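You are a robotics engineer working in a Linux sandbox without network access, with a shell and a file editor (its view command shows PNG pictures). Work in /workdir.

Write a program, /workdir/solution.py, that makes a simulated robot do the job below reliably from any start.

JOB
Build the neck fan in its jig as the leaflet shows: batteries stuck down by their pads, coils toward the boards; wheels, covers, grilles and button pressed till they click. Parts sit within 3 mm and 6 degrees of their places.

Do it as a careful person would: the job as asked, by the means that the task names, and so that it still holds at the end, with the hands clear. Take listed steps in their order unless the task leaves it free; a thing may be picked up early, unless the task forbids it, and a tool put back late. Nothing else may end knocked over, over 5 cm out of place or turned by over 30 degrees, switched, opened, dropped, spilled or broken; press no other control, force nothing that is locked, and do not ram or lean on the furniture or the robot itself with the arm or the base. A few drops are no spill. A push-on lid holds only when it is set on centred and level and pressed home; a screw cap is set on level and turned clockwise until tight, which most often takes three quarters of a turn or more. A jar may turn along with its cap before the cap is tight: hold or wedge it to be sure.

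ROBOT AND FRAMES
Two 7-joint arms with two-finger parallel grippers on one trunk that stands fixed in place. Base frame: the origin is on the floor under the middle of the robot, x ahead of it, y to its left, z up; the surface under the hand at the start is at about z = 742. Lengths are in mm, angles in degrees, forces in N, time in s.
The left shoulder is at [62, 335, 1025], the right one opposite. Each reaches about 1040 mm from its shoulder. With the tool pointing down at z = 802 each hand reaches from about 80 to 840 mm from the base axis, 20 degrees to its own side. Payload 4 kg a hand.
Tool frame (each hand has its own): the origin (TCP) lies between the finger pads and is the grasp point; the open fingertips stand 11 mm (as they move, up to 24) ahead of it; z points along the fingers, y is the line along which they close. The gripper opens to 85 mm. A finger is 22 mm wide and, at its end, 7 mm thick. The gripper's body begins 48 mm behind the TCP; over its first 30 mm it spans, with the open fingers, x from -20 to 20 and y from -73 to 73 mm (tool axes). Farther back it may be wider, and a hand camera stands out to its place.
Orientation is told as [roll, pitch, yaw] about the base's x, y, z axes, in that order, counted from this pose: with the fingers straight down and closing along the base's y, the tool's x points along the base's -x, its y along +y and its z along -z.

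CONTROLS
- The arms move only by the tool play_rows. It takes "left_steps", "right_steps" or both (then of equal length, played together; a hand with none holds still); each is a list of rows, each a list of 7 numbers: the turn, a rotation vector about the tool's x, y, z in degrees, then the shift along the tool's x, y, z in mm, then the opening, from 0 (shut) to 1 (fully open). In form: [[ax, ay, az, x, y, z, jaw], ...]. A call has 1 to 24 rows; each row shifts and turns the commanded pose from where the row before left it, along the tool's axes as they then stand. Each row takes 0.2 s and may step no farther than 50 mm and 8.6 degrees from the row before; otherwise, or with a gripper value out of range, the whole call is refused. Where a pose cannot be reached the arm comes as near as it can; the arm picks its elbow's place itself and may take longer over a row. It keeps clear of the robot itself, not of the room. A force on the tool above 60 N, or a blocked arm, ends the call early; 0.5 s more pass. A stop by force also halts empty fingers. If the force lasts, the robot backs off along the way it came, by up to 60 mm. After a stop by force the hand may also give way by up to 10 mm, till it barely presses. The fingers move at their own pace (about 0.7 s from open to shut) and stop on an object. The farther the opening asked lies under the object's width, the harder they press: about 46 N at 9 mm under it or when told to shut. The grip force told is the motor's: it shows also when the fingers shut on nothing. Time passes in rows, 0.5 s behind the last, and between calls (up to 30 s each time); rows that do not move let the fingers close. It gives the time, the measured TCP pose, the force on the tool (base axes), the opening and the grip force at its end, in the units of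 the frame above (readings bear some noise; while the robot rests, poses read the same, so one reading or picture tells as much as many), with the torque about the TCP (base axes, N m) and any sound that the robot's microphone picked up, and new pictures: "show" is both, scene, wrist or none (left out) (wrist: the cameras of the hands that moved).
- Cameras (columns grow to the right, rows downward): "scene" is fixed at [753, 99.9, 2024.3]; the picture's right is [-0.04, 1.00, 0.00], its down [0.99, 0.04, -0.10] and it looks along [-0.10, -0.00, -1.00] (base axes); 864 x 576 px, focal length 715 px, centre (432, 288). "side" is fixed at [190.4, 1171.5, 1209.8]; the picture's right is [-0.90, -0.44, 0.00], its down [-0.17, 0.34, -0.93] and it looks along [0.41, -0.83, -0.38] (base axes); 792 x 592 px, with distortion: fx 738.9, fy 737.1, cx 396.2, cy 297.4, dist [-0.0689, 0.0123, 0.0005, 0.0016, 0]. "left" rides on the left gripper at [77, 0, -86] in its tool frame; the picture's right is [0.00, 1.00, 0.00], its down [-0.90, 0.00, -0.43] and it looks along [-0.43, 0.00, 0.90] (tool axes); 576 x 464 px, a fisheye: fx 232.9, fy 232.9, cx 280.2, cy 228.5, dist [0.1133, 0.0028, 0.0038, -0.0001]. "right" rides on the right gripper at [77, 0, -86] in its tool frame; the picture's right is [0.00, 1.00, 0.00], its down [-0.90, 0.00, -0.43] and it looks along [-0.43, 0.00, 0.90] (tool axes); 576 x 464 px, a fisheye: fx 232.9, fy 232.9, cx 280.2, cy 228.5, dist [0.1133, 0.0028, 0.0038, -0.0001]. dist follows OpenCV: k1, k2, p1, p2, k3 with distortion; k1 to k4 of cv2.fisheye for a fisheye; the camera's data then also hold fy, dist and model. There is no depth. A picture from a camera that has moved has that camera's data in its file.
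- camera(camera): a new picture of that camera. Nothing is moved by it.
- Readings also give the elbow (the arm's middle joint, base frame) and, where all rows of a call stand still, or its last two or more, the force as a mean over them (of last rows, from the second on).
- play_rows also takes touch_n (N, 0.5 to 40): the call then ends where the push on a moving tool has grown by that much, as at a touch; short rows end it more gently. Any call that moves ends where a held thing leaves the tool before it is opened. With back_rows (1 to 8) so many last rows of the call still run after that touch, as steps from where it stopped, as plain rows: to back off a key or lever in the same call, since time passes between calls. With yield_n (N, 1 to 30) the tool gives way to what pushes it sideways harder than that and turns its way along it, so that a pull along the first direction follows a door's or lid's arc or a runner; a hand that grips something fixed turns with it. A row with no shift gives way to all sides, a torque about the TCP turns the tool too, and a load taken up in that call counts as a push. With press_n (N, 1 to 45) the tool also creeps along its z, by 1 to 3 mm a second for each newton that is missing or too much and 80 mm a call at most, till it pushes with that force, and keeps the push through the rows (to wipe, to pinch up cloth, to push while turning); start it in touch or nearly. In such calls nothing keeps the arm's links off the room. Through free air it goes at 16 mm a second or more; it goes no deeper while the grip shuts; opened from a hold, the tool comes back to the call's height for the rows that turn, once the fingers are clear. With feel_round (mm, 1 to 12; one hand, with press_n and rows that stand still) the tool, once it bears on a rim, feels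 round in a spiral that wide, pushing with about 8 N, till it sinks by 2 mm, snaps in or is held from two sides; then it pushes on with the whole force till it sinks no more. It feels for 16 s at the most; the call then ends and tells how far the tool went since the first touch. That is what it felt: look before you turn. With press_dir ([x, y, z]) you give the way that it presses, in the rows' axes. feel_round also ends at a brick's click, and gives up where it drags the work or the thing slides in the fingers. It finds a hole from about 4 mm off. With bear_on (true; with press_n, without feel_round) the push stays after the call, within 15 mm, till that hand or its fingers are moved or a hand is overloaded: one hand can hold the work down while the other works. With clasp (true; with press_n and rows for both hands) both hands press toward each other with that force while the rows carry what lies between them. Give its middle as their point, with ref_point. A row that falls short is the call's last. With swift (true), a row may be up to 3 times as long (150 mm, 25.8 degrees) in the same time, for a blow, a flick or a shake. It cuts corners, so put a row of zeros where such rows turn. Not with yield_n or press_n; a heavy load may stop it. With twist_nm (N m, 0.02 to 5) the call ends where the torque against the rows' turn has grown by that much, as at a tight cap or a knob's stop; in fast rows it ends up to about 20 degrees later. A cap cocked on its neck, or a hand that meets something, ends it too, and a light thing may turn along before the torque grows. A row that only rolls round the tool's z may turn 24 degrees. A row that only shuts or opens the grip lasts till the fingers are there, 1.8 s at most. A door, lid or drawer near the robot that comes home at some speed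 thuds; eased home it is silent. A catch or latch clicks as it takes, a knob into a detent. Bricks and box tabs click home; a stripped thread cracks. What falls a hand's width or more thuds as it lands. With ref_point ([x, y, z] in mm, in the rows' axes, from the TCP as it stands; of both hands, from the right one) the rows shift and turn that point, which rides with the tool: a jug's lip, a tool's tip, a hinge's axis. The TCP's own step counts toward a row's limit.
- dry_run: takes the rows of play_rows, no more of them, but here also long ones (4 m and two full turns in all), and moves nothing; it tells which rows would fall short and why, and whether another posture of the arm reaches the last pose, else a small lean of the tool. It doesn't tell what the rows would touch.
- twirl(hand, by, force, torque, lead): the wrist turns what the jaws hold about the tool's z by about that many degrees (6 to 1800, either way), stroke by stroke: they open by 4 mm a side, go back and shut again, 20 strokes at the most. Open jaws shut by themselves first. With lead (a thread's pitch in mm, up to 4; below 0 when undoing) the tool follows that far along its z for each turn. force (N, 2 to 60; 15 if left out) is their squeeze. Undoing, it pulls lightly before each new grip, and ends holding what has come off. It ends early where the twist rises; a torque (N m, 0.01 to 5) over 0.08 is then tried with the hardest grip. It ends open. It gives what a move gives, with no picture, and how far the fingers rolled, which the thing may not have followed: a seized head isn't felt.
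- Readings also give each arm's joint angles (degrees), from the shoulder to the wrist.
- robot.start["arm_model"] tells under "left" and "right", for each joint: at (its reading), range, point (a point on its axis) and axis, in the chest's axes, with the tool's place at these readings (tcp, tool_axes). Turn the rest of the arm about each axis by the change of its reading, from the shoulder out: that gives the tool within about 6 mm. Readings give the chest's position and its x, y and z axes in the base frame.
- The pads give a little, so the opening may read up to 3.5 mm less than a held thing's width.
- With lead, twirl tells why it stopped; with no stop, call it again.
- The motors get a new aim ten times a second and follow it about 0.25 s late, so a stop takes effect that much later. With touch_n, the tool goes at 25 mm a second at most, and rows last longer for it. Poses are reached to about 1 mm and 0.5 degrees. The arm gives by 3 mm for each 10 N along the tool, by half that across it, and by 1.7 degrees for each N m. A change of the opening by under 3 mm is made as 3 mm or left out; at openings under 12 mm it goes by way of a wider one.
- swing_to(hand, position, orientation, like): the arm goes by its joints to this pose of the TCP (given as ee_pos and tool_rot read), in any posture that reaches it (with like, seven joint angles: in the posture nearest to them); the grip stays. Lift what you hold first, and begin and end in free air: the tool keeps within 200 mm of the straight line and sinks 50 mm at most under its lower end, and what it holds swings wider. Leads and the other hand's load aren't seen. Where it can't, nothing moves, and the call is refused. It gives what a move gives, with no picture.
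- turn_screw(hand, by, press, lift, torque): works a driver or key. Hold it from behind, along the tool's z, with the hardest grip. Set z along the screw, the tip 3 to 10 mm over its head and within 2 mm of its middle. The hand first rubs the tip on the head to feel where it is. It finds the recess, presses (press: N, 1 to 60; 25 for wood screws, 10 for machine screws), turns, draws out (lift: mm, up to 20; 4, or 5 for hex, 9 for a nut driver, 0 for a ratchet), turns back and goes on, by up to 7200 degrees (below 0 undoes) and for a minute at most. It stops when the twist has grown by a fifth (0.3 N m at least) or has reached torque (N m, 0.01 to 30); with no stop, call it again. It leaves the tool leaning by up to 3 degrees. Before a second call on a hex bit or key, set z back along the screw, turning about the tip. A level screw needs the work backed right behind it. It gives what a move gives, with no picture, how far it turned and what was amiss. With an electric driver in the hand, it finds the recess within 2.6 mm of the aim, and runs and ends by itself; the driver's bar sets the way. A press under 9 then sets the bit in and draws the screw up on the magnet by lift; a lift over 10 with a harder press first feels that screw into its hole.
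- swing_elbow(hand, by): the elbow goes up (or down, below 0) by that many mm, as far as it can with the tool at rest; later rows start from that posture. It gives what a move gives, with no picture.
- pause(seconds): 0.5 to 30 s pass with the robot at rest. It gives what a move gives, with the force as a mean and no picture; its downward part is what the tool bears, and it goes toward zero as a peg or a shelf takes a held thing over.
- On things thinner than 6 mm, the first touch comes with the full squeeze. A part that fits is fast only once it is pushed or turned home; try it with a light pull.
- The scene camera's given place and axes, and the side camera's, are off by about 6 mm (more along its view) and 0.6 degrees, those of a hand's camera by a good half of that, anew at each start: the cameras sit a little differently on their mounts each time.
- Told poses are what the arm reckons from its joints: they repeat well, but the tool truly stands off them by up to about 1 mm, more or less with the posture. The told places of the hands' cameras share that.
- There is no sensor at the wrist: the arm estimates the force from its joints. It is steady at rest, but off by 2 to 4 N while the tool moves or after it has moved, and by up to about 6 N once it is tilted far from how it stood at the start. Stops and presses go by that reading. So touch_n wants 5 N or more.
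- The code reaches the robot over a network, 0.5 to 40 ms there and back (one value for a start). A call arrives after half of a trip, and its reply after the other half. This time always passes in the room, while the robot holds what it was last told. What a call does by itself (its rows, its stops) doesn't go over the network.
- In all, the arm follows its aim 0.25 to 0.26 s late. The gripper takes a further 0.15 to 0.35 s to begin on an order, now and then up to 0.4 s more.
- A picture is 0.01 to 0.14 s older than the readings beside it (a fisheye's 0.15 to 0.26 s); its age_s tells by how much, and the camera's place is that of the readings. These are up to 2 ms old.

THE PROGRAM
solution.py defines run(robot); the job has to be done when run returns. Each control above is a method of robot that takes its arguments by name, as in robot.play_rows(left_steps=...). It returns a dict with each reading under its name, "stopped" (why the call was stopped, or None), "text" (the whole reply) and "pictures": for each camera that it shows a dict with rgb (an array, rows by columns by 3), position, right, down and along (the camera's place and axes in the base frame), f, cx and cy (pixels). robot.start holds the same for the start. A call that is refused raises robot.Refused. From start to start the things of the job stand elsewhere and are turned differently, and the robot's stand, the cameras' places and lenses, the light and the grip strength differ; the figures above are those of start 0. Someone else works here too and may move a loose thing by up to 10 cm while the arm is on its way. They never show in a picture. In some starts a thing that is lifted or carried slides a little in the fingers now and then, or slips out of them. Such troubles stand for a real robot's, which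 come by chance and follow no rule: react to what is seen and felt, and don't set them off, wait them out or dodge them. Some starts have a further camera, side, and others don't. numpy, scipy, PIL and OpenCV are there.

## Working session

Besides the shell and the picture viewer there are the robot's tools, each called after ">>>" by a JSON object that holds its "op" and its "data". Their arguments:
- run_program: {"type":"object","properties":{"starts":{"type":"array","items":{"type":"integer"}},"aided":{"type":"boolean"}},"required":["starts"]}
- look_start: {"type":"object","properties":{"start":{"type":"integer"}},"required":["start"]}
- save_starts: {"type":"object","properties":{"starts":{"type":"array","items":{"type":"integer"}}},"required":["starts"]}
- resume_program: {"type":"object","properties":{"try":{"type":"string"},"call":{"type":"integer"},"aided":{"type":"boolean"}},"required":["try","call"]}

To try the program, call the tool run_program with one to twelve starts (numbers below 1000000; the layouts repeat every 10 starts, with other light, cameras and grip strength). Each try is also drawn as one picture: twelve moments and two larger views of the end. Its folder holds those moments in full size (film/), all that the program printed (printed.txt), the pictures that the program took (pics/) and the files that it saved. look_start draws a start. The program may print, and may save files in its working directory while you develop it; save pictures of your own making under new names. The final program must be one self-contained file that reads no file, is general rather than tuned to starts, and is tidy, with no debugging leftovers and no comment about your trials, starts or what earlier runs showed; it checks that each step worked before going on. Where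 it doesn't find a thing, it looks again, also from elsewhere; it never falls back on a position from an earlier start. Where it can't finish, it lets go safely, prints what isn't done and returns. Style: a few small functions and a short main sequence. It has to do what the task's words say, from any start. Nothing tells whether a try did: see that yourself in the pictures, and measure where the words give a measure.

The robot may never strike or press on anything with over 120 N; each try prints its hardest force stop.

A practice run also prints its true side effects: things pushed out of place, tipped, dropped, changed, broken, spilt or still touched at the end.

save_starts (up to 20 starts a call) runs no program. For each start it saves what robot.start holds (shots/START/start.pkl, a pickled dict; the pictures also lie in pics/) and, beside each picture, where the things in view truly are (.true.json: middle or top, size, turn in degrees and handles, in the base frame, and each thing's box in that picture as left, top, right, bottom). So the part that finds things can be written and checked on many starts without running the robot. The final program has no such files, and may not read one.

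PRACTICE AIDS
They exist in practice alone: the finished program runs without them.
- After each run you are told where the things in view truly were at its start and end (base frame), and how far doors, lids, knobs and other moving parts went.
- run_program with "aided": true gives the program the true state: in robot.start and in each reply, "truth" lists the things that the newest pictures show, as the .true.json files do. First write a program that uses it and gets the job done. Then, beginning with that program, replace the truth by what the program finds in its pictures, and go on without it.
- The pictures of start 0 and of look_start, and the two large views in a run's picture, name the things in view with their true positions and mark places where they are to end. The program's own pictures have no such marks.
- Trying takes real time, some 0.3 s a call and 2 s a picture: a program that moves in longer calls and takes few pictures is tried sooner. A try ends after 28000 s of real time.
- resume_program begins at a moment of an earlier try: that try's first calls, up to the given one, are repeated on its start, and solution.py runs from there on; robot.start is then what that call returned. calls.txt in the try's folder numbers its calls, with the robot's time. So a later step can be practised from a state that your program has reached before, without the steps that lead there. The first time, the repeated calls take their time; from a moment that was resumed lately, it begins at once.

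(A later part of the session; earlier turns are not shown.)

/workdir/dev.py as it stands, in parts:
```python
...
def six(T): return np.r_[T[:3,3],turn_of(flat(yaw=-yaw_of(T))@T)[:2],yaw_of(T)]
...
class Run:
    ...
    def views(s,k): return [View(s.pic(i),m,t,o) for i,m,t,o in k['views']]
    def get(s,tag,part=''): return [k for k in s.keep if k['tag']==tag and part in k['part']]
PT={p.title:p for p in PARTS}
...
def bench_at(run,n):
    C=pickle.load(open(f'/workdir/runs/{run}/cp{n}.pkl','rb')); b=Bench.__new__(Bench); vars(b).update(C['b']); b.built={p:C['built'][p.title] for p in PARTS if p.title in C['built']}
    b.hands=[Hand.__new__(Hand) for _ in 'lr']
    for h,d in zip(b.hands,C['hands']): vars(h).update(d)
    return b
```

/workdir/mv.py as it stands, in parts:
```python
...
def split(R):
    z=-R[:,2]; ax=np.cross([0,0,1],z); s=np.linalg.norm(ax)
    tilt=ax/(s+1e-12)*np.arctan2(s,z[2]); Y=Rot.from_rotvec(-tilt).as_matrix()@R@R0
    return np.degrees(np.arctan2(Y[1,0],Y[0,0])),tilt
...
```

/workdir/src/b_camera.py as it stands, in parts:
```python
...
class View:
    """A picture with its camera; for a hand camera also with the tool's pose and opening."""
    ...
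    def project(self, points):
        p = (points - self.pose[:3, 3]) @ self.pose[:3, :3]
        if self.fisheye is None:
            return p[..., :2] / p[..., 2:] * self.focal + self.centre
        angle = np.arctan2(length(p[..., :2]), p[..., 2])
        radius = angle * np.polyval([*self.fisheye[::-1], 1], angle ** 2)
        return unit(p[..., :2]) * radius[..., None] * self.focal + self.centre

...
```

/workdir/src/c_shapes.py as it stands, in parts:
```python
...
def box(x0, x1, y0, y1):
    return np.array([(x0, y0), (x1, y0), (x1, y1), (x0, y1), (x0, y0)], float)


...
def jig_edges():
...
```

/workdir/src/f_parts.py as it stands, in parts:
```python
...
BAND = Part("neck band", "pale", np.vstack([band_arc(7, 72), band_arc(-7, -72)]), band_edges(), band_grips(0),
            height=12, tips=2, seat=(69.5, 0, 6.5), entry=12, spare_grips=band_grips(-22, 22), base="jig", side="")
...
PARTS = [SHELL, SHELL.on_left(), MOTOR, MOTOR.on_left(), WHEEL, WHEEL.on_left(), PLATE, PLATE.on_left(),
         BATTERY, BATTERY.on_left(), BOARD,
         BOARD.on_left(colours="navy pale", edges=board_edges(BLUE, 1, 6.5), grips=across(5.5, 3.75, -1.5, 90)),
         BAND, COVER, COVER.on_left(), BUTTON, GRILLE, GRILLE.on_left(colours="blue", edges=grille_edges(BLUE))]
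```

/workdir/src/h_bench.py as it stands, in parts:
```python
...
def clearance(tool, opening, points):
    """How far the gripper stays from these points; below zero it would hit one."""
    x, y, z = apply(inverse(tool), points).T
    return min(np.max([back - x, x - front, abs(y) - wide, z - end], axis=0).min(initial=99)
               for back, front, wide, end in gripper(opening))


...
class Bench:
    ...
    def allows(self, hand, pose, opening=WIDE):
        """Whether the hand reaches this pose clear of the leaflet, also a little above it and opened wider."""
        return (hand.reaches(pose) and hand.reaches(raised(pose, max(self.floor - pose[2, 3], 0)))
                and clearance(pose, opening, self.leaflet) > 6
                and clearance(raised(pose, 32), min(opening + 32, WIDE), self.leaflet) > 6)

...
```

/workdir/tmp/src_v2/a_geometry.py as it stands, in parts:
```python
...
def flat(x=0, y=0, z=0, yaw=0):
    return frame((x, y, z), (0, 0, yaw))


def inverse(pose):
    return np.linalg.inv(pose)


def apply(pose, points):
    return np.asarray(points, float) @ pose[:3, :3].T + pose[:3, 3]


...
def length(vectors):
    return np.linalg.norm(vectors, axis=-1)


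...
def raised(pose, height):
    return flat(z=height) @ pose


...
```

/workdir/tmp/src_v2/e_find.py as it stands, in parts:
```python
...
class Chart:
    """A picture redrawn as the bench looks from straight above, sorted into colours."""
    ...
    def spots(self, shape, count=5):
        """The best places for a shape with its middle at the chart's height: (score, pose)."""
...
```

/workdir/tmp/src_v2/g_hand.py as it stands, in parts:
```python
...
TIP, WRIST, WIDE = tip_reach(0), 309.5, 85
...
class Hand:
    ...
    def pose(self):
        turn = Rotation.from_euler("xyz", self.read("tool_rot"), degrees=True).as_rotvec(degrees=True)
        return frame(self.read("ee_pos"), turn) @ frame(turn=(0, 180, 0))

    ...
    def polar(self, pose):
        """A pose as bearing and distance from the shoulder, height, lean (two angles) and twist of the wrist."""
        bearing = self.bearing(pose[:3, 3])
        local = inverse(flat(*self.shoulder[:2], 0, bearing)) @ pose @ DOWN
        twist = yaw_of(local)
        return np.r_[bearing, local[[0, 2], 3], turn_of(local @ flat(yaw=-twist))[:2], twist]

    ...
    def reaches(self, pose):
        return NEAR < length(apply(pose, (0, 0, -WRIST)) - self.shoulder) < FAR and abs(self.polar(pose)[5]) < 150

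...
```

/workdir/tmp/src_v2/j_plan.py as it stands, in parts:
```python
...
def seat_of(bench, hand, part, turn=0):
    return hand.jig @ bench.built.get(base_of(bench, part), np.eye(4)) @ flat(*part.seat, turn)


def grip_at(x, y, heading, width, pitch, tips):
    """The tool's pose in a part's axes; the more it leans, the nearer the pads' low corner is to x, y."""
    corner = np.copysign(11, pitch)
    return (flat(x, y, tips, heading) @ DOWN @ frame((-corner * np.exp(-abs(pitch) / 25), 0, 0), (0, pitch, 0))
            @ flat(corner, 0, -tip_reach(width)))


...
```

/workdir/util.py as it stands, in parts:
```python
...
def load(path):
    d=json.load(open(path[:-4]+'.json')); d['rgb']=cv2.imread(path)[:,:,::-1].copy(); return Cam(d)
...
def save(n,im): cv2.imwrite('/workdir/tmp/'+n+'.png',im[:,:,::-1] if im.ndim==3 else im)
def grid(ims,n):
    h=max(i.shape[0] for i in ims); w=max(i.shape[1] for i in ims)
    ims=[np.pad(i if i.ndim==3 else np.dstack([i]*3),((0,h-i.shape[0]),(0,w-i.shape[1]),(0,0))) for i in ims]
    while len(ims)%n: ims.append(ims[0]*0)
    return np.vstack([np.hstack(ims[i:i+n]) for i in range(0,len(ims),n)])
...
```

```bash
cd /workdir && cat dbg.py dev.py util.py ed.py; cat tmp/x3.py
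```

```text
import pickle as _pk, time as _tm
np.set_printoptions(suppress=True, linewidth=220, precision=2)
_D = dict(n=0, t=0, out=None, keep=[], pics=[])
def six(T): return np.r_[T[:3,3],turn_of(flat(yaw=-yaw_of(T))@T)[:2],yaw_of(T)]
def log(*a):
    print(f"[{_D['n']} {_D['t']:.0f}s]", *[round(float(v),2) if isinstance(v,(float,np.floating)) else v for v in a], file=_D['out'], flush=True)
def keep(tag, part, views, pose, extra=None):
    _D['keep'].append(dict(tag=tag, part=part.title, n=_D['n'], pose=pose, extra=extra, views=[([i for i,p in enumerate(_D['pics']) if p['rgb'] is v.rgb][0], inverse(v.told)@v.pose, v.tool, v.opening) for v in views]))
def checkpoint(b):
    _pk.dump(dict(n=_D['n'], b={k:v for k,v in vars(b).items() if k not in('robot','hands','built')}, built={p.title:v for p,v in b.built.items()},
        hands=[{k:v for k,v in vars(h).items() if k!='robot'} for h in b.hands]), open(f"cp{len(b.built)}.pkl",'wb'))
class _Spy:
    def __init__(s, r): s._r=r; s.start={k:v for k,v in r.start.items() if k!='pictures'}; s.Refused=r.Refused
    def __getattr__(s, k):
        def f(**kw):
            _D['n']+=1
            r=getattr(s._r,k)(**kw); _D['t']=r.get('t',_D['t'])
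            for c,p in (r.get('pictures') or {}).items(): p['truth']=r.get('truth'); p['n']=_D['n']; p['cam']=c; _D['pics'].append(p)
            snd=[l for l in r['text'].splitlines() if any(w in l.lower() for w in('sound','click','thud','crack','hear'))]
            if snd: log('  SOUND', snd, [(k,r[k]) for k in r if 'sound' in k or 'hear' in k])
            if r.get('stopped') and 'as much as was asked' not in r['stopped']: log('  STOP', r['stopped'])
            for h in ('left','right'):
                if r.get('truth') and r.get(h+'_grasp_force',0)>12 and r[h+'_opening']>2:
                    T=frame(r[h+'_ee_pos'],Rotation.from_euler('xyz',r[h+'_tool_rot'],degrees=True).as_rotvec(degrees=True))@frame(turn=(0,180,0))
                    t=min(r['truth'],key=lambda t:length(apply(T,(0,0,22))-t['centre'])); q=apply(inverse(T),t['centre'])
                    if length(q-_D.get('q',q+9))>1.6 and length(q)<45: log('    true held',t['name'],q,t['tilt']); _D['q']=q
            return r
        return f
_run=run
QUICK=True
RESUME=None
def run(robot):
    _D['out']=open('out.txt','w'); t0=_tm.time()
    if RESUME:
        C=_pk.load(open(RESUME,'rb')); _D['n']=C['n']; g=globals(); bi=build_in
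        def sv(b):
            vars(b).update(C['b']); b.built={p:C['built'][p.title] for p in PARTS if p.title in C['built']}
            for h,d in zip(b.hands,C['hands']): vars(h).update(d)
        g['survey']=sv; g['clear_batteries']=lambda b:None; g['build_in']=lambda b,p: None if p in b.built else bi(b,p)
    try: _run(_Spy(robot))
    finally:
        log('END real', round(_tm.time()-t0), 'cpu', round(_tm.process_time()), 'pics', len(_D['pics']))
        _pk.dump(dict(keep=_D['keep'], pics=[{k:v for k,v in p.items() if k!='rgb'} for p in _D['pics']]), open('keep.pkl','wb'))
import glob,pickle,json,sys
for f in sorted(glob.glob('/workdir/src/[a-y]*.py')): exec(compile(open(f).read(),f,'exec'))
import util
from scipy.optimize import least_squares
def soft(m,s): return np.sign(m)*np.sqrt(np.log1p((m/s)**2))*min(1,s/.7)
from util import save,grid
np.set_printoptions(suppress=True,linewidth=200,precision=2)
def toolpose(l):
    T=np.eye(4); T[:3,3],T[:3,:3]=l['pose']; return T
def views13():
    L=pickle.load(open('/workdir/runs/004_start13/log.pkl','rb')); X=pickle.load(open('/workdir/tmp/cal13.pkl','rb'))
    return [View(L[0]['pic'])]+[View(l['pic'],frame(X[l['hand']][:3],X[l['hand']][3:]),toolpose(l),85) for l in L[1:]]
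def show(v,items,n=400,margin=15):
    px=[visible_contour(e,p,v)[1] for e,p in items]; al=np.vstack(px)
    if not len(al): return np.zeros((n,n,3),np.uint8)
    c=(al.min(0)+al.max(0))/2; s=n/((al.max(0)-al.min(0)).max()+2*margin)
    A=np.array([[s,0,n/2-s*c[0]],[0,s,n/2-s*c[1]]]); im=cv2.warpAffine(v.rgb,A,(n,n),flags=cv2.INTER_CUBIC)
    for p,col in zip(px,[(255,0,255),(0,255,255),(255,255,0)]*9):
        for q in p: cv2.circle(im,tuple(np.round((A[:,:2]@q+A[:,2])*8).astype(int)),5,col,-1,cv2.LINE_AA,3)
    return im
def six(T): return np.r_[T[:3,3],turn_of(flat(yaw=-yaw_of(T))@T)[:2],yaw_of(T)]
def refine(groups,V,pose,shift=True):
    for gi,g in enumerate(groups):
        def mod(x):
            e=g.copy(); e[:,:3]+=e[:,3:6]*x[0]; e[:,2]+=(x[1]+x[2])/2 if g[0,6] else x[1]; e[:,6]+=(x[2]-x[1])/2 if g[0,6] else 0; e[:,7]+=x[2] if g[0,7] else 0; e[:,:2]+=x[3:5]*shift; return e
        x=np.zeros(5)
        for reach in (4,3,2):
            M=[(v,v.sees(apply(pose,contour(mod(x),pose,v)[0])),match(mod(x),pose,v,reach)) for v in V]
            def res(x,raw=False):
                r=[];w=[]
                for v,s,m in M:
                    m.points=contour(mod(x),pose,v)[0][s]; r.append(m.misses(pose)); w.append(m.weights*(length(apply(pose,g[s,:3])-v.pose[:3,3])<190))
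                r,w=np.concatenate(r),np.concatenate(w)
                return (r,w) if raw else np.r_[w*soft(r,reach/4),x*.3]
            x=least_squares(res,x,max_nfev=12).x
        r,w=res(x,True); print(f'  g{gi} at',g[0,:3],'dn,dzb,dzt,dx,dy',x,'med',np.median(abs(r[w>0])).round(2),'w',w[w>0].mean().round(2))

def truepose(t):
    n=t['name']; P=flat(*t['centre'][:2],t['foot_top_z'][0],t['yaw']); s=1 if 'right' in n else -1
    if 'shell' in n: return P@flat(yaw=90)@flat(-69.4,-5.6*s)
    if 'band' in n: return P@flat(0,-19,0,90)
    if 'board' in n: return P@flat(yaw=90)
    if 'battery' in n: return P@flat(-1.5)
    return P
def logs(pat='007_*'):
    for f in sorted(glob.glob(f'/workdir/runs/{pat}/log.pkl')): yield f.split('/')[-2],pickle.load(open(f,'rb'))
def vw(l,mount=np.eye(4)): return View(l['pic'],mount,l.get('tool'),l.get('opening'))
def ortho(v,P,size,n):
    g=np.linspace(-size/2,size/2,n); X,Y=np.meshgrid(g,-g)
    return cv2.remap(v.rgb,v.project(apply(P,np.dstack([X,Y,0*X]))).astype(np.float32),None,cv2.INTER_CUBIC)
COL=dict(mat=(0,70,0),lime=(0,255,0),jig=(120,70,30),pale=(255,255,255),blue=(0,120,255),navy=(120,0,255),yellow=(255,255,0),red=(255,0,0))
def classes(ch):
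    im=np.zeros(ch.bench.shape+(3,),np.uint8); im[~ch.bench]=60
    for k,c in COL.items(): im[ch.colours[k]>0]=c
    return im.transpose(1,0,2)[::-1,::-1].copy()
class Run:
    def __init__(s,name):
        s.dir=sorted(glob.glob('/workdir/runs/'+name))[-1]; D=pickle.load(open(s.dir+'/keep.pkl','rb')); s.keep,s.pics=D['keep'],D['pics']
        s.files=sorted([f for f in glob.glob(s.dir+'/pics/*.png') if not f.split('/')[-1].startswith('000_')],key=lambda f:int(f.split('/')[-1].split('_')[0]))[-len(s.pics):]
        assert len(s.files)==len(s.pics),(len(s.files),len(s.pics))
    def pic(s,i): return dict(s.pics[i],rgb=cv2.imread(s.files[i])[:,:,::-1].copy())
    def views(s,k): return [View(s.pic(i),m,t,o) for i,m,t,o in k['views']]
    def get(s,tag,part=''): return [k for k in s.keep if k['tag']==tag and part in k['part']]
PT={p.title:p for p in PARTS}
def label(im,t): im=np.ascontiguousarray(im); cv2.putText(im,t,(3,14),0,.45,(255,255,0),1); return im
def showk(r,k,n=400,which=slice(None)):
    e=k['extra'] if k['tag']=='base' else PT[k['part']].edges
    return [label(show(v,[(e,k['pose'] if k['tag']!='held' else v.tool@inverse(k['views'][0][2])@k['pose'])],n),f"{k['tag']} {k['part']} {k['n']}") for v in r.views(k)[which]]
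TN={'shell':'bare shell','cover':'shell cover','band':'band','plate':'plate'}
def truth_near(r,k,P):
    T=r.pics[k['views'][-1][0]].get('truth') or []; nm=k['part'].split()[-1]
    c=[(truepose(t),t) for t in T if TN.get(nm,nm) in t['name']]
    return min(c,key=lambda c:length((c[0]-P)[:3,3])) if c else (None,None)
def log(*a): pass
def keep(*a): pass
def bench_at(run,n):
    C=pickle.load(open(f'/workdir/runs/{run}/cp{n}.pkl','rb')); b=Bench.__new__(Bench); vars(b).update(C['b']); b.built={p:C['built'][p.title] for p in PARTS if p.title in C['built']}
    b.hands=[Hand.__new__(Hand) for _ in 'lr']
    for h,d in zip(b.hands,C['hands']): vars(h).update(d)
    return b
import json, glob, pickle
from geo import *
def load(path):
    d=json.load(open(path[:-4]+'.json')); d['rgb']=cv2.imread(path)[:,:,::-1].copy(); return Cam(d)
def warp(c,o,ex,ey,w,h,res):
    u,v=np.meshgrid(np.arange(w/res)*res,np.arange(h/res)*res)
    uv=c.proj(o+u[...,None]*ex+v[...,None]*ey).astype(np.float32)
    return cv2.remap(c.rgb,uv[...,0],uv[...,1],cv2.INTER_CUBIC)
def save(n,im): cv2.imwrite('/workdir/tmp/'+n+'.png',im[:,:,::-1] if im.ndim==3 else im)
def grid(ims,n):
    h=max(i.shape[0] for i in ims); w=max(i.shape[1] for i in ims)
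    ims=[np.pad(i if i.ndim==3 else np.dstack([i]*3),((0,h-i.shape[0]),(0,w-i.shape[1]),(0,0))) for i in ims]
    while len(ims)%n: ims.append(ims[0]*0)
    return np.vstack([np.hstack(ims[i:i+n]) for i in range(0,len(ims),n)])
def zoom(c,P,size,n=250):
    P=np.array(P,float); d=P-c.p; d/=np.linalg.norm(d)
    up=np.array([0,0,1.]) if abs(d[2])<.97 else -c.R[:,1]
    ex=np.cross(d,up); ex/=np.linalg.norm(ex); ey=np.cross(d,ex)
    return warp(c,P-(ex+ey)*size/2,ex,ey,size*.9999,size*.9999,size/n)
def sub(f,*pairs):
    f='/workdir/src/'+f if '/' not in f else f
    s=open(f).read()
    for a,b in pairs:
        assert s.count(a)==1,(s.count(a),a)
        s=s.replace(a,b)
    open(f,'w').write(s)
def block(f,start,end,new):
    f='/workdir/src/'+f; s=open(f).read(); a=s.index(start); b=s.index(end,a+1) if end else len(s)
    open(f,'w').write(s[:a]+new+s[b:])
def clear_batteries(b): pass
def oblique_views(bench, hand, point):
    for twist in (110, 0, -110):
        pose = hand.pointing(apply(flat(*point[:2], bench.height + 45, hand.bearing(point)+twist), (65, 0, 0)), twist)
        if bench.allows(hand, pose):
            bench.send(hand, pose, jaw=WIDE); yield hand.look()
def build_in(bench,part):
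    if part.name in('shell','cover','neck band'): return
    try:
        s=find(bench,part,[])
        G=part.grips
        if part.name=='battery': G=across(71,1.5,0,90)
        if part.title=='right board': G=part.spare_grips
        turn=dict(motor=90,button=90).get(part.name,118)
        if part.title=='left battery': turn=60
        if part.title=='left motor': turn=130
        around=obstacles(bench,part,s); O=[]
        for g,pitch in itertools.product(G,(-40,-30,-20,-10)):
            grip=grip_at(*g,pitch,min(part.tips,3)); T=s.pose@grip
            if bench.allows(s.hand,T,g[3]+8) and clearance(T,g[3]+8,around)>0 and abs(s.hand.polar(T)[5])<120: O.append((pitch+abs(s.hand.polar(T)[5])/30,pitch,g,grip))
        if not O: log('skip'); return
        _,pitch,g,grip=min(O,key=lambda o:o[0]); gr=Grasp(part,s.hand,grip,g[3],None,0)
        ch=bench.chart(bench.scene(),height=0); room=ch.step*cv2.distanceTransform(np.uint8(ch.colours['mat']),cv2.DIST_L2,3)
        P=ch.points[room>55]; h=s.hand; P=P[P[:,0]<bench.gate-60]
        q=min(P[::7],key=lambda p:abs(length((p-h.shoulder)[:2])-600)+.15*length(p-s.pose[:3,3]))
        pick(bench,gr,s)
        T=flat(*q,h.bearing(q))@grip_at(0,0,0,g[3],pitch+turn,0)
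        T=raised(T,bench.height-min(lowest(T,g[3]+8)-3,apply(T@inverse(gr.grip),part.body)[:,2].min()-1))
        log('turning',pitch,pitch+turn,h.reaches(T),'gap',apply(T@inverse(gr.grip),part.body)[:,2].min()-bench.height)
        bench.send(h,raised(T,20),step=CARRY); met=h.touches(T); log(met,(h.pose-T)[:3,3],h.read('joint angles')); release(gr,10)
        V=list(close_views(bench,h,q))+list(oblique_views(bench,h,q))
        keep('tumbled',part,V,T@inverse(gr.grip),bench.height)
        keep('scene',part,[bench.scene()],T@inverse(gr.grip),bench.height)
    except (Trouble,Lost) as e: log('  TROUBLE',e)
_sp=spots_of
def spots_of(bench,part,view,*a,**k):
    return [p for p in _sp(bench,part,view,*a,**k) if all(length((p-t['pose'])[:2,3])>45 for t in _D['keep'] if t['tag']=='tumbled')]
```

View /workdir/start0/pics/000_scene.png

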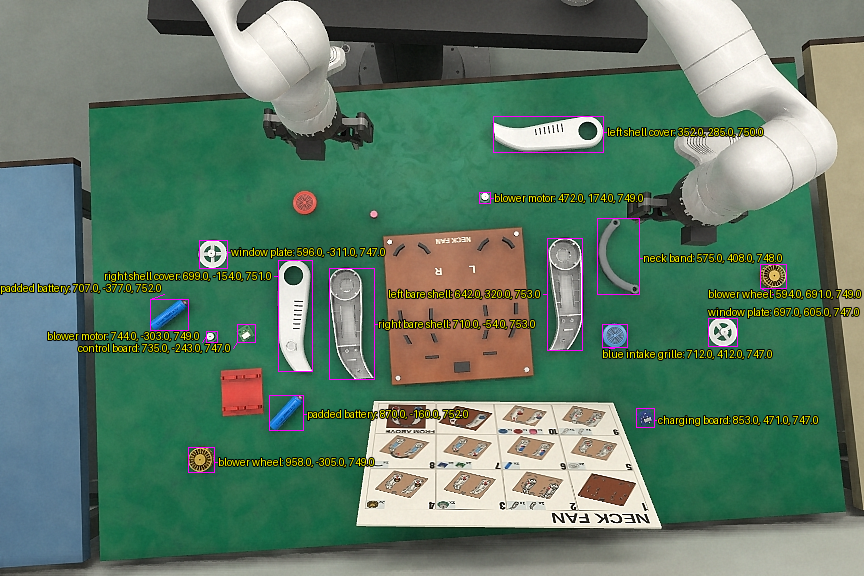

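```bash
cd /workdir && ls runs | tail -14 && tail -22 runs/021_start13/out.txt && tail -12 runs/021_start14/out.txt; ls runs/021_start13; nproc; free -g
```

```text
017_start10
018_start10
019_start10
020_start10
021_start11
021_start13
021_start14
021_start16
021_start18
021_start5
022_start11
022_start14
022_start16
022_start18
[754 1233s]   last look [ 0.24  0.07  0.04  0.    0.   -0.11] 0.94
[757 1237s]     true held charging board [-0.73  3.42 23.8 ] 0
[758 1238s]   grip 5.8 43.1 [-0.27 -0.4  -0.12  0.1  -0.2   0.13] [-0.1 -0.9 -0.3]
[762 1243s]   held [ 0.48 -0.16 -0.01  0.   -0.02 -0.73 -0.    0.18] 0.94 | [ 2.67 -3.4  -0.37] 0.91
[762 1243s]   base [0.02 0.04 0.1  0.   0.   0.04] 0.93
[766 1248s]   lower [0 0] False [ 1.29 -0.25  0.11] [-1.9  0.7  5.4]
[777 1265s]   seen left board left [688.3    5.83  22.66  -0.    -0.     2.6 ] 0.86
[777 1265s]   base [-0.05 -0.08 -0.05  0.    0.   -0.07] 0.95
[777 1265s]   CHECK left board [ 0.37  0.05  0.24 -0.01 -0.01 -0.56] rise 0.24 [41.24 72.05 10.48 -0.    0.   -0.53]
[777 1265s] PART neck band
[780 1272s]    spots neck band [(0.91, 714.0, 274.0, 743.0), (0.22, 622.0, -8.0, 743.0), (0.2, 574.0, -56.0, 743.0), (0.19, 570.0, -18.0, 743.0)]
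[789 1292s]   seen neck band left [714.47 271.29   0.75  -0.    -0.   -84.28] 0.91
[789 1292s]   grasp left turn None cost 40.97 40.97 [ -8.44 665.59 769.89  -0.     0.    14.17]
[791 1297s]   TROUBLE there is no room to set the neck band down
[800 1343s]   seen neck band left [714.49 271.41   0.81  -0.    -0.   -84.29] 0.91
[800 1343s]   grasp left turn None cost 40.97 40.97 [ -8.43 665.59 769.96  -0.     0.    14.14]
[802 1348s]   TROUBLE there is no room to set the neck band down
[811 1394s]   seen neck band left [714.3  271.3    0.85  -0.    -0.   -84.28] 0.93
[811 1394s]   grasp left turn None cost 40.97 40.97 [ -8.44 665.43 769.99  -0.     0.    14.17]
[813 1399s]   TROUBLE there is no room to set the neck band down
[822 1445s]   seen neck band left [714.52 271.24   0.72  -0.    -0.   -84.28] 0.91
[823 1450s] END real 1284 cpu 153 pics 196
[696 1170s]    spots neck band [(0.86, 830.0, 424.0, 743.0), (0.19, 644.0, 50.0, 743.0), (0.18, 652.0, 84.0, 743.0), (0.18, 598.0, 86.0, 743.0)]
[705 1191s]   seen neck band left [830.3  416.     0.24   0.    -0.    44.45] 0.96
[705 1191s]   grasp left turn None cost 72.21 72.21 [  9.48 784.72 771.58 -13.08 -20.12 -33.03]
[708 1197s]   TROUBLE there is no room to set the neck band down
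[717 1242s]   seen neck band left [830.35 415.84   0.05   0.    -0.    44.4 ] 0.96
[717 1242s]   grasp left turn None cost 72.21 72.21 [  9.47 784.78 771.39 -13.09 -20.11 -33.07]
[721 1250s]   TROUBLE there is no room to set the neck band down
[730 1296s]   seen neck band left [830.22 416.01   0.07   0.    -0.    44.37] 0.96
[730 1296s]   grasp left turn None cost 72.21 72.21 [  9.48 784.7  771.41 -13.11 -20.1  -33.11]
[733 1302s]   TROUBLE there is no room to set the neck band down
[742 1347s]   seen neck band left [830.41 415.84   0.17   0.    -0.    44.42] 0.95
[745 1355s] END real 1215 cpu 176 pics 178
calls.txt
cp0.pkl
cp1.pkl
cp10.pkl
cp11.pkl
cp12.pkl
cp2.pkl
cp3.pkl
cp4.pkl
cp5.pkl
cp6.pkl
cp7.pkl
cp8.pkl
cp9.pkl
film
film.png
keep.pkl
out.txt
pics
printed.txt
solution.py
2
               total        used        free      shared  buff/cache   available
Mem:               3           0           3           0           0           3
Swap:              0           0           0
```

```bash
cd /workdir && python3 - <<'EOF'
from dev import *
for name in ('021_start13','021_start14'):
    b=bench_at(name,12)
    for h in b.hands:
        for g in BAND.grips+BAND.spare_grips:
          for pitch in (0,8,-8,16,-16):
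            T=seat_of(b,h,BAND)@grip_at(*g,pitch,2)
            if g in BAND.grips or pitch==0: print(name,h.name,np.round(g),pitch,h.polar(T),h.reaches(T),round(clearance(T,23,b.leaflet)),round(clearance(raised(T,32),55,b.leaflet)),round(length(apply(T,(0,0,-WRIST))-h.shoulder)))
EOF
grep -A8 'PART neck band' runs/021_start5/out.txt
```

```text
021_start13 left [39.  0. 90. 15.] 0 [-29.29 802.14 787.81   0.    -0.   122.42] False 38 42 805
021_start13 left [39.  0. 90. 15.] 8 [-29.32 802.38 789.11   6.75   4.29 122.44] False 35 42 829
021_start13 left [39.  0. 90. 15.] -8 [-29.26 801.9  789.11  -6.75  -4.29 122.39] False 33 42 783
021_start13 left [39.  0. 90. 15.] 16 [-29.4  803.14 789.91  13.49   8.6  122.53] False 35 40 854
021_start13 left [39.  0. 90. 15.] -16 [-29.18 801.14 789.91 -13.52  -8.55 122.3 ] False 32 38 762
021_start13 left [ 39.   0. 270.  15.] 0 [-29.29 802.14 787.81   0.    -0.   -57.58] False 38 42 805
021_start13 left [ 39.   0. 270.  15.] 8 [-29.26 801.9  789.11  -6.75  -4.29 -57.61] False 33 42 783
021_start13 left [ 39.   0. 270.  15.] -8 [-29.32 802.38 789.11   6.75   4.29 -57.56] False 35 42 829
021_start13 left [ 39.   0. 270.  15.] 16 [-29.18 801.14 789.91 -13.52  -8.55 -57.7 ] False 32 38 762
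021_start13 left [ 39.   0. 270.  15.] -16 [-29.4  803.14 789.91  13.49   8.6  -57.47] False 35 40 854
021_start13 left [ 34. -25.  68.  15.] 0 [-30.94 811.63 787.81   0.    -0.   102.06] False 34 38 815
021_start13 left [ 34. -25. 248.  15.] 0 [-30.94 811.63 787.81   0.    -0.   -77.94] False 34 38 815
021_start13 left [ 34.  25. 112.  15.] 0 [-27.96 785.12 787.81   0.    -0.   143.09] False 34 39 788
021_start13 left [ 34.  25. 292.  15.] 0 [-27.96 785.12 787.81   0.    -0.   -36.91] False 34 39 788
021_start13 right [39.  0. 90. 15.] 0 [ 21.01 748.93 787.63   0.    -0.    72.11] False 38 42 752
021_start13 right [39.  0. 90. 15.] 8 [ 20.98 748.79 788.93   7.62  -2.45  72.15] False 35 43 740
021_start13 right [39.  0. 90. 15.] -8 [ 21.04 749.06 788.93  -7.61   2.46  72.08] False 33 42 767
021_start13 right [39.  0. 90. 15.] 16 [ 20.87 748.36 789.73  15.24  -4.88  72.25] False 35 41 730
021_start13 right [39.  0. 90. 15.] -16 [ 21.14 749.5  789.73 -15.21   4.95  71.98] False 33 38 783
021_start13 right [ 39.   0. 270.  15.] 0 [  21.01  748.93  787.63    0.     -0.   -107.89] False 38 42 752
021_start13 right [ 39.   0. 270.  15.] 8 [  21.04  749.06  788.93   -7.61    2.46 -107.92] False 33 42 767
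021_start13 right [ 39.   0. 270.  15.] -8 [  20.98  748.79  788.93    7.62   -2.45 -107.85] False 35 43 740
021_start13 right [ 39.   0. 270.  15.] 16 [  21.14  749.5   789.73  -15.21    4.95 -108.02] False 33 38 783
021_start13 right [ 39.   0. 270.  15.] -16 [  20.87  748.36  789.73   15.24   -4.88 -107.75] False 35 41 730
021_start13 right [ 34. -25.  68.  15.] 0 [ 19.3  737.14 787.63   0.    -0.    51.82] False 34 39 741
021_start13 right [ 34. -25. 248.  15.] 0 [  19.3   737.14  787.63    0.     -0.   -128.18] False 34 39 741
021_start13 right [ 34.  25. 112.  15.] 0 [ 22.9  752.34 787.63   0.    -0.    92.22] False 34 39 756
021_start13 right [ 34.  25. 292.  15.] 0 [ 22.9  752.34 787.63   0.    -0.   -87.78] False 34 39 756
021_start14 left [39.  0. 90. 15.] 0 [-26.35 797.27 787.23  -0.     0.   113.33] False 34 39 800
021_start14 left [39.  0. 90. 15.] 8 [-26.38 797.44 788.53   7.34   3.17 113.36] False 32 37 818
021_start14 left [39.  0. 90. 15.] -8 [-26.32 797.09 788.53  -7.35  -3.16 113.3 ] False 32 38 784
021_start14 left [39.  0. 90. 15.] 16 [-26.47 798.01 789.33  14.68   6.37 113.45] False 28 36 838
021_start14 left [39.  0. 90. 15.] -16 [-26.23 796.53 789.33 -14.71  -6.3  113.21] False 27 36 769
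021_start14 left [ 39.   0. 270.  15.] 0 [-26.35 797.27 787.23  -0.     0.   -66.67] False 34 39 800
021_start14 left [ 39.   0. 270.  15.] 8 [-26.32 797.09 788.53  -7.35  -3.16 -66.7 ] False 32 38 784
021_start14 left [ 39.   0. 270.  15.] -8 [-26.38 797.44 788.53   7.34   3.17 -66.64] False 32 37 818
021_start14 left [ 39.   0. 270.  15.] 16 [-26.23 796.53 789.33 -14.71  -6.3  -66.79] False 27 36 769
021_start14 left [ 39.   0. 270.  15.] -16 [-26.47 798.01 789.33  14.68   6.37 -66.55] False 28 36 838
021_start14 left [ 34. -25.  68.  15.] 0 [-28.1  803.   787.23  -0.     0.    93.08] False 30 35 806
021_start14 left [ 34. -25. 248.  15.] 0 [-28.1  803.   787.23  -0.     0.   -86.92] False 31 35 806
021_start14 left [ 34.  25. 112.  15.] 0 [-24.84 783.4  787.23  -0.     0.   133.82] False 30 37 787
021_start14 left [ 34.  25. 292.  15.] 0 [-24.84 783.4  787.23  -0.     0.   -46.18] False 30 37 787
021_start14 right [39.  0. 90. 15.] 0 [ 23.25 776.82 787.43   0.    -0.    63.72] False 35 39 780
021_start14 right [39.  0. 90. 15.] 8 [ 23.22 776.63 788.73   7.18  -3.54  63.75] False 32 37 762
021_start14 right [39.  0. 90. 15.] -8 [ 23.28 777.02 788.73  -7.17   3.55  63.69] False 32 38 800
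021_start14 right [39.  0. 90. 15.] 16 [ 23.13 776.   789.53  14.36  -7.05  63.84] False 28 37 745
021_start14 right [39.  0. 90. 15.] -16 [ 23.37 777.65 789.53 -14.33   7.11  63.6 ] False 28 37 822
021_start14 right [ 39.   0. 270.  15.] 0 [  23.25  776.82  787.43    0.     -0.   -116.28] False 35 39 780
021_start14 right [ 39.   0. 270.  15.] 8 [  23.28  777.02  788.73   -7.17    3.55 -116.31] False 32 38 800
021_start14 right [ 39.   0. 270.  15.] -8 [  23.22  776.63  788.73    7.18   -3.54 -116.25] False 32 37 762
021_start14 right [ 39.   0. 270.  15.] 16 [  23.37  777.65  789.53  -14.33    7.11 -116.4 ] False 28 37 822
021_start14 right [ 39.   0. 270.  15.] -16 [  23.13  776.    789.53   14.36   -7.05 -116.16] False 28 37 745
021_start14 right [ 34. -25.  68.  15.] 0 [ 21.75 761.9  787.43   0.    -0.    43.22] False 30 35 765
021_start14 right [ 34. -25. 248.  15.] 0 [  21.75  761.9   787.43    0.     -0.   -136.78] False 31 35 765
021_start14 right [ 34.  25. 112.  15.] 0 [ 25.02 783.8  787.43   0.    -0.    83.95] False 30 37 787
021_start14 right [ 34.  25. 292.  15.] 0 [ 25.02 783.8  787.43   0.    -0.   -96.05] False 30 37 787
[840 1420s] PART neck band
[842 1428s]    spots neck band [(0.86, 784.0, 392.0, 738.0), (0.2, 572.0, 218.0, 738.0), (0.2, 528.0, 254.0, 738.0), (0.19, 576.0, 102.0, 738.0)]
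[851 1448s]   seen neck band left [784.79 395.17   0.58   0.    -0.    49.57] 0.93
[851 1448s]   grasp left turn -360 cost 20.66 20.66 [  7.32 754.95 766.62 -11.84 -10.76 -47.75]
[854 1452s]   last look [-0.29  0.6  -0.01  0.    0.    0.3 ] 0.99
[857 1456s]     true held neck band [-3.33 20.21 22.7 ] 0
[858 1457s]   grip 15.0 44.5 [-0.04  0.21 -0.1  -0.2   0.1   0.36] [-1.  -0.1 -0.2]
[866 1468s]   held [ 0.42 -0.37  0.01 -0.    0.01 -0.08 -0.04 -0.28] 0.5 | [-0.27  5.7   2.7 ] 0.53
[870 1474s]   lower [0 0] True [ 0.63 -0.37  1.38] [-0.5  0.6  1.1]
```

```bash
cd /workdir && ls shots; ls shots/3 shots/3/pics; python3 - <<'EOF'
import json,glob
for s in range(20):
    try:
        T=json.load(open(f'/workdir/shots/{s}/pics/000_scene.true.json'))
    except Exception as e: print(s,e); continue
    T=T if isinstance(T,list) else T.get('things',T)
    print(s,[ (t['name'],t['centre'],t['yaw']) for t in T if 'jig' in t['name']], len(T))
EOF
grep -h "cal left\|leaflet" runs/0[12]*/out.txt
```

```text
0
1
10
11
12
13
14
15
16
17
18
19
2
3
4
5
6
7
8
9
shots/3:
pics
start.pkl

shots/3/pics:
000_left.json
000_left.png
000_left.true.json
000_right.json
000_right.png
000_right.true.json
000_scene.json
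000_scene.png
000_scene.true.json
000_side.json
000_side.png
000_side.true.json
0 [] 16
1 [] 16
2 [] 16
3 [] 16
4 [] 16
5 [] 16
6 [] 16
7 [] 16
8 [] 16
9 [] 16
10 [] 16
11 [] 16
12 [] 16
13 [] 16
14 [] 16
15 [] 16
16 [] 16
17 [] 16
18 [] 16
19 [] 16
[23 54s] cal left [670.05 132.81 757.05  -0.     0.     6.34] [-0.69  2.5   7.21] [ 0.11  0.15 -0.32] 0.92
[49 102s] leaflet [175.39  49.35 -12.     0.    -0.    -4.11] [np.float64(0.4734753096697197), np.float64(0.46483638682631995), np.float64(0.8533333333333334), np.float64(0.8533333333333334), np.float64(0.6424338110146204)]
[23 53s] cal left [630.29  47.38 756.35  -0.    -0.    -2.69] [-0.17  0.79 -1.37] [-0.25  0.19 -0.41] 0.89
[49 101s] leaflet [182.23  24.2  -12.    -0.    -0.    -0.57] [np.float64(0.4407509940984106), np.float64(0.5813582073443954), np.float64(0.8466666666666667), np.float64(0.628554897362347), np.float64(0.49315260753208595)]
[23 51s] cal left [597.41 162.05 749.63  -0.     0.     0.45] [ 1.5   3.03 -5.7 ] [ 0.28 -0.22  0.05] 0.86
[49 98s] leaflet [181.28 -75.56 -12.     0.    -0.    -2.1 ] [np.float64(0.6065299226928603), np.float64(0.8666666666666667), np.float64(0.5860256110877432), np.float64(0.48888304410958255), np.float64(0.31108282362981077)]
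[23 54s] cal left [669.89 132.6  757.07  -0.     0.     6.26] [-0.79  2.65  6.97] [ 0.13  0.13 -0.23] 0.96
[49 105s] leaflet [175.83  49.34 -12.     0.    -0.    -4.11] [np.float64(0.47349298477878204), np.float64(0.4648603354415197), np.float64(0.8533333333333334), np.float64(0.8533333333333334), np.float64(0.6411930841153991)]
[23 52s] cal left [597.23 161.86 749.75  -0.     0.     0.35] [ 1.78  3.4  -5.94] [ 0.33 -0.29  0.12] 0.95
[49 102s] leaflet [181.77 -75.59 -12.     0.    -0.    -2.09] [np.float64(0.5971728250731426), np.float64(0.8666666666666667), np.float64(0.5860554616137467), np.float64(0.48890455867104987), np.float64(0.2705358963705545)]
[23 53s] cal left [631.06 210.92 758.05  -0.    -0.     2.1 ] [2.66 1.67 1.88] [-0.15 -0.14 -0.23] 0.94
[49 106s] leaflet [165.95  13.45 -12.     0.    -0.    -5.66] [np.float64(0.48811498554640453), np.float64(0.5574903230715912), np.float64(0.98), np.float64(0.713838902663426), np.float64(0.4813852135654319)]
[24 55s] cal left [651.05 -68.36 755.25   0.    -0.     3.13] [0.63 5.72 1.6 ] [-0.38  0.11  0.28] 0.95
[50 106s] leaflet [178.4   14.87 -12.     0.    -0.     1.92] [np.float64(0.4941525484612046), np.float64(0.6099791804304575), np.float64(0.8533333333333334), np.float64(0.66673670066453), np.float64(0.49114868319300325)]
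[24 56s] cal left [665.88 -18.14 754.67  -0.     0.    -3.02] [3.77 0.21 4.23] [ 0.25 -0.11  0.46] 0.94
[51 108s] leaflet [172.6  -84.33 -12.     0.    -0.     0.12] [np.float64(0.6791044776119403), np.float64(0.8445945945945946), np.float64(0.608080608043601), np.float64(0.48666960334074805), np.float64(0.3410646996386675)]
[23 51s] cal left [624.19 197.44 746.55  -0.    -0.     1.47] [-1.42  0.29 -5.45] [-0.28 -0.04  0.01] 0.94
[49 101s] leaflet [174.48  24.73 -12.    -0.    -0.     4.03] [np.float64(0.4603360002102217), np.float64(0.6281143855815989), np.float64(0.8133333333333334), np.float64(0.82), np.float64(0.5021940400691934)]
[23 53s] cal left [639.69 143.96 744.85  -0.     0.     5.75] [-0.42  1.18 -3.46] [-0.07  0.17 -0.29] 0.97
[49 102s] leaflet [158.14  -9.52 -12.    -0.    -0.    -2.67] [np.float64(0.4989352032751545), np.float64(0.6129127047327925), np.float64(0.84), np.float64(0.5885704926799), np.float64(0.47304282589986696)]
[23 53s] cal left [597.26 161.94 749.57   0.     0.     0.42] [ 1.89  3.29 -6.01] [ 0.32 -0.28  0.07] 0.93
[49 103s] leaflet [181.77 -75.58 -12.     0.    -0.    -2.1 ] [np.float64(0.5972876839642353), np.float64(0.8666666666666667), np.float64(0.5861303758003025), np.float64(0.48230901456132047), np.float64(0.270655804284684)]
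[23 52s] cal left [630.93 210.95 758.07  -0.    -0.     2.14] [2.57 1.78 1.93] [-0.15 -0.11 -0.26] 0.94
[49 102s] leaflet [165.89  13.47 -12.     0.    -0.    -5.65] [np.float64(0.48516876253267177), np.float64(0.5568865009054356), np.float64(0.9866666666666667), np.float64(0.7136714271248494), np.float64(0.48131517641528454)]
[24 56s] cal left [665.63 -18.14 754.85  -0.     0.    -3.06] [3.91 0.47 4.  ] [ 0.24 -0.14  0.48] 0.93
[51 108s] leaflet [172.6  -84.34 -12.     0.    -0.     0.12] [np.float64(0.6789672983251944), np.float64(0.8445945945945946), np.float64(0.6048168718530511), np.float64(0.48697141129143046), np.float64(0.34067452695398387)]
[23 52s] cal left [624.29 197.49 746.63  -0.    -0.     1.52] [-1.38  0.42 -5.54] [-0.25 -0.03 -0.04] 0.94
[49 101s] leaflet [174.49  24.67 -12.    -0.    -0.     4.03] [np.float64(0.4603385345353424), np.float64(0.6283412392857006), np.float64(0.8), np.float64(0.8266666666666667), np.float64(0.502364134755985)]
[23 53s] cal left [639.72 143.7  744.67  -0.     0.     5.63] [-0.22  1.45 -3.33] [ 0.01  0.12 -0.17] 0.96
[49 102s] leaflet [158.11  -9.56 -12.    -0.    -0.    -2.67] [np.float64(0.498960337103349), np.float64(0.6129011555455592), np.float64(0.84), np.float64(0.5885413125627322), np.float64(0.47300105316782826)]
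```

```bash
cd /workdir && python3 - <<'EOF'
from dev import *
b=bench_at('021_start13',12)
rel=apply(inverse(b.jig),b.leaflet)
b.built[PT['right cover']]=b.built[PT['right shell']]@flat(z=18); b.built[PT['left cover']]=b.built[PT['left shell']]@flat(z=18)
for X in (640,670,690,710):
  worst={}
  for Y,yaw in itertools.product(range(-120,240,15),(-6,0,6)):
    J=flat(X,Y,745,yaw); b.jig=J; b.leaflet=apply(J,rel)
    for h in b.hands: h.jig=J
    for p in PARTS:
        if p.side=='left': continue
        need=99
        for pitch in (0,8,-8,16,-16,24,-24,32,-32,40,48):
            if any(b.allows(h,seat_of(b,h,p,-p.symmetry*round(g[2]/p.symmetry))@grip_at(*g,pitch,p.tips),g[3]+8) for h in b.hands for g in p.grips[:6]): need=abs(pitch); break
        worst[p.title]=max(worst.get(p.title,0),need)
  print(X,worst)
EOF
```

```text
640 {'right shell': 0, 'right motor': 0, 'right wheel': 0, 'right window plate': 0, 'right battery': 0, 'right board': 0, 'neck band': 32, 'right cover': 0, 'right button': 0, 'right grille': 0}
670 {'right shell': 0, 'right motor': 0, 'right wheel': 0, 'right window plate': 0, 'right battery': 0, 'right board': 16, 'neck band': 99, 'right cover': 0, 'right button': 8, 'right grille': 0}
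690 {'right shell': 0, 'right motor': 0, 'right wheel': 0, 'right window plate': 0, 'right battery': 0, 'right board': 24, 'neck band': 99, 'right cover': 0, 'right button': 16, 'right grille': 0}
710 {'right shell': 8, 'right motor': 0, 'right wheel': 0, 'right window plate': 0, 'right battery': 8, 'right board': 99, 'neck band': 99, 'right cover': 8, 'right button': 16, 'right grille': 0}
```

```bash
cd /workdir && python3 - <<'EOF'
from dev import *
for s in range(20):
    S=pickle.load(open(f'shots/{s}/start.pkl','rb'))
    v=View(S['pictures']['scene']); ch=Chart(v,(650,100,754),(450,800),4)
    plate = SimpleNamespace(colours="jig", outline=box(-132, 132, -124, 124), edges=jig_edges()[0], middle=np.zeros(3), yaws=range(-30, 31, 2))
    sc,J=ch.spots(plate)[0]; print(s,round(float(sc),2),six(J), np.round(v.pose[:3,3]))
EOF
```

```text
0 0.92 [656. 140. 754.   0.   0.   6.] [ 753.  100. 2024.]
1 0.35 [640. 224. 754.   0.   0.   2.] [ 309.  384. 1945.]
2 0.92 [632.  32. 754.   0.   0.  -2.] [ 857.  -44. 1912.]
3 0.93 [648. -76. 754.   0.   0.   4.] [ 200.    5. 1833.]
4 0.95 [668. -12. 754.   0.   0.  -2.] [ 879.  -11. 1894.]
5 0.94 [580. 148. 754.   0.   0.   0.] [ 763.  149. 1910.]
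6 0.82 [624. 192. 754.   0.   0.   2.] [ 289.  124. 2014.]
7 0.92 [636.  12. 754.   0.   0.   2.] [ 864.  -25. 1956.]
8 0.9 [632. 148. 754.   0.   0.   6.] [ 812. -143. 2260.]
9 0.95 [668. 116. 754.   0.   0.   6.] [ 782. -196. 1858.]
10 0.92 [676. 128. 754.   0.   0.   6.] [ 324.  119. 2031.]
11 0.95 [624. 212. 754.   0.   0.   2.] [ 687.  120. 1979.]
12 0.93 [620.  44. 754.   0.   0.  -4.] [ 735.   63. 1942.]
13 0.9 [648. -76. 754.   0.   0.   2.] [ 861.  -92. 1896.]
14 0.86 [664.  -8. 754.   0.   0.  -2.] [ 853. -286. 1861.]
15 0.59 [584. 160. 754.   0.   0.   0.] [ 270.  -62. 1906.]
16 0.98 [632. 176. 754.   0.   0.   0.] [ 829. -510. 1650.]
17 0.94 [640.  12. 754.   0.   0.   2.] [ 908.   20. 2299.]
18 0.62 [640. 124. 754.   0.   0.   6.] [ 200. -269. 2179.]
19 0.97 [664. 104. 754.   0.   0.   4.] [ 820.  -18. 1896.]
```

```bash
cd /workdir && python3 - <<'EOF'
from dev import *
for name in ('022_start11','022_start14','022_start16','022_start18'):
    r=Run(name); ims=[]
    for k in r.get('tumbled'):
        nm=k['part'].split()[-1]
        T=[t for i in k['views'] for t in (r.pics[i[0]]['truth'] or []) if nm in t['name']]
        if not T: print(name,k['part'],'none'); continue
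        t=min(T,key=lambda t:length(t['centre']-k['pose'][:3,3]))
        print(name,k['part'],len(k['views']),t['centre'],t['tilt'],t['yaw'],t['foot_top_z'],t.get('size'),round(k['extra'],1),length(t['centre']-k['pose'][:3,3]).round())
        if length(t['centre']-k['pose'][:3,3])>80: continue
        row=[]
        for v in r.views(k):
            c=v.project(np.array(t['centre'],float)); rad=dict(motor=16,button=14,board=24,battery=45).get(nm,34)
            s=100/(rad/length(v.pose[:3,3]-t['centre'])*v.focal[0]*1.1)
            row.append(cv2.warpAffine(v.rgb,np.array([[s,0,100-s*c[0]],[0,s,100-s*c[1]]]),(200,200),flags=cv2.INTER_CUBIC))
        ims+=row+[row[0]*0]*(6-len(row))
    save('tum'+name[-2:],grid(ims,6))
EOF
```

```text
022_start11 right motor 6 [441.0, -163.0, 753.0] 0 26.0 [746.0, 759.0] [20.0, 20.0, 14.0] 746.5 13.0
022_start11 left motor 6 [536.0, 719.0, 753.0] 0 36.0 [746.0, 759.0] [20.0, 20.0, 14.0] 746.5 54.0
022_start11 right wheel 6 [596.0, -266.0, 752.0] 180 -129.0 [746.0, 758.0] [41.0, 39.0, 13.0] 746.5 42.0
022_start14 right motor 6 [621.0, -522.0, 749.0] 0 40.0 [742.0, 756.0] [20.0, 20.0, 14.0] 742.8 12.0
022_start14 left motor 6 [764.0, 473.0, 722.0] 175 89.0 [715.0, 730.0] [20.0, 20.0, 14.0] 742.8 159.0
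022_start14 right wheel none
022_start14 left wheel none
022_start14 right window plate none
022_start14 left window plate none
022_start14 right battery none
022_start14 left battery none
022_start16 right motor 6 [293.0, 247.0, 741.0] 0 -5.0 [734.0, 748.0] [20.0, 20.0, 14.0] 734.7 14.0
022_start16 right wheel 6 [440.0, 36.0, 741.0] 180 116.0 [734.0, 747.0] [41.0, 39.0, 13.0] 734.7 40.0
022_start16 left wheel 6 [479.0, 773.0, 754.0] 90 -49.0 [726.0, 782.0] [41.0, 39.0, 13.0] 734.7 21.0
022_start16 right window plate 6 [589.0, -88.0, 739.0] 180 -20.0 [734.0, 744.0] [51.0, 51.0, 10.0] 734.7 44.0
022_start16 left window plate 6 [539.0, 649.0, 739.0] 180 -11.0 [734.0, 744.0] [51.0, 51.0, 10.0] 734.7 47.0
022_start16 left battery none
022_start16 right button none
022_start16 left grille none
022_start18 right motor 6 [639.0, -182.0, 739.0] 0 -171.0 [732.0, 746.0] [20.0, 20.0, 14.0] 733.0 14.0
022_start18 left motor 6 [592.0, 633.0, 739.0] 0 -65.0 [732.0, 746.0] [20.0, 20.0, 14.0] 733.0 54.0
022_start18 right wheel 6 [598.0, -457.0, 739.0] 180 142.0 [732.0, 745.0] [41.0, 39.0, 13.0] 733.0 42.0
022_start18 left wheel 6 [553.0, 686.0, 752.0] 90 -47.0 [732.0, 772.0] [41.0, 39.0, 13.0] 733.0 21.0
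022_start18 left battery 6 [507.0, -44.0, 742.0] 90 -130.0 [732.0, 751.0] [71.0, 18.0, 19.0] 733.0 13.0
022_start18 right board 6 [603.0, -307.0, 736.0] 148 -88.0 [726.0, 746.0] [24.0, 24.0, 10.0] 733.0 40.0
022_start18 left board 6 [596.0, 534.0, 737.0] 180 -161.0 [732.0, 742.0] [24.0, 24.0, 10.0] 733.0 52.0
```

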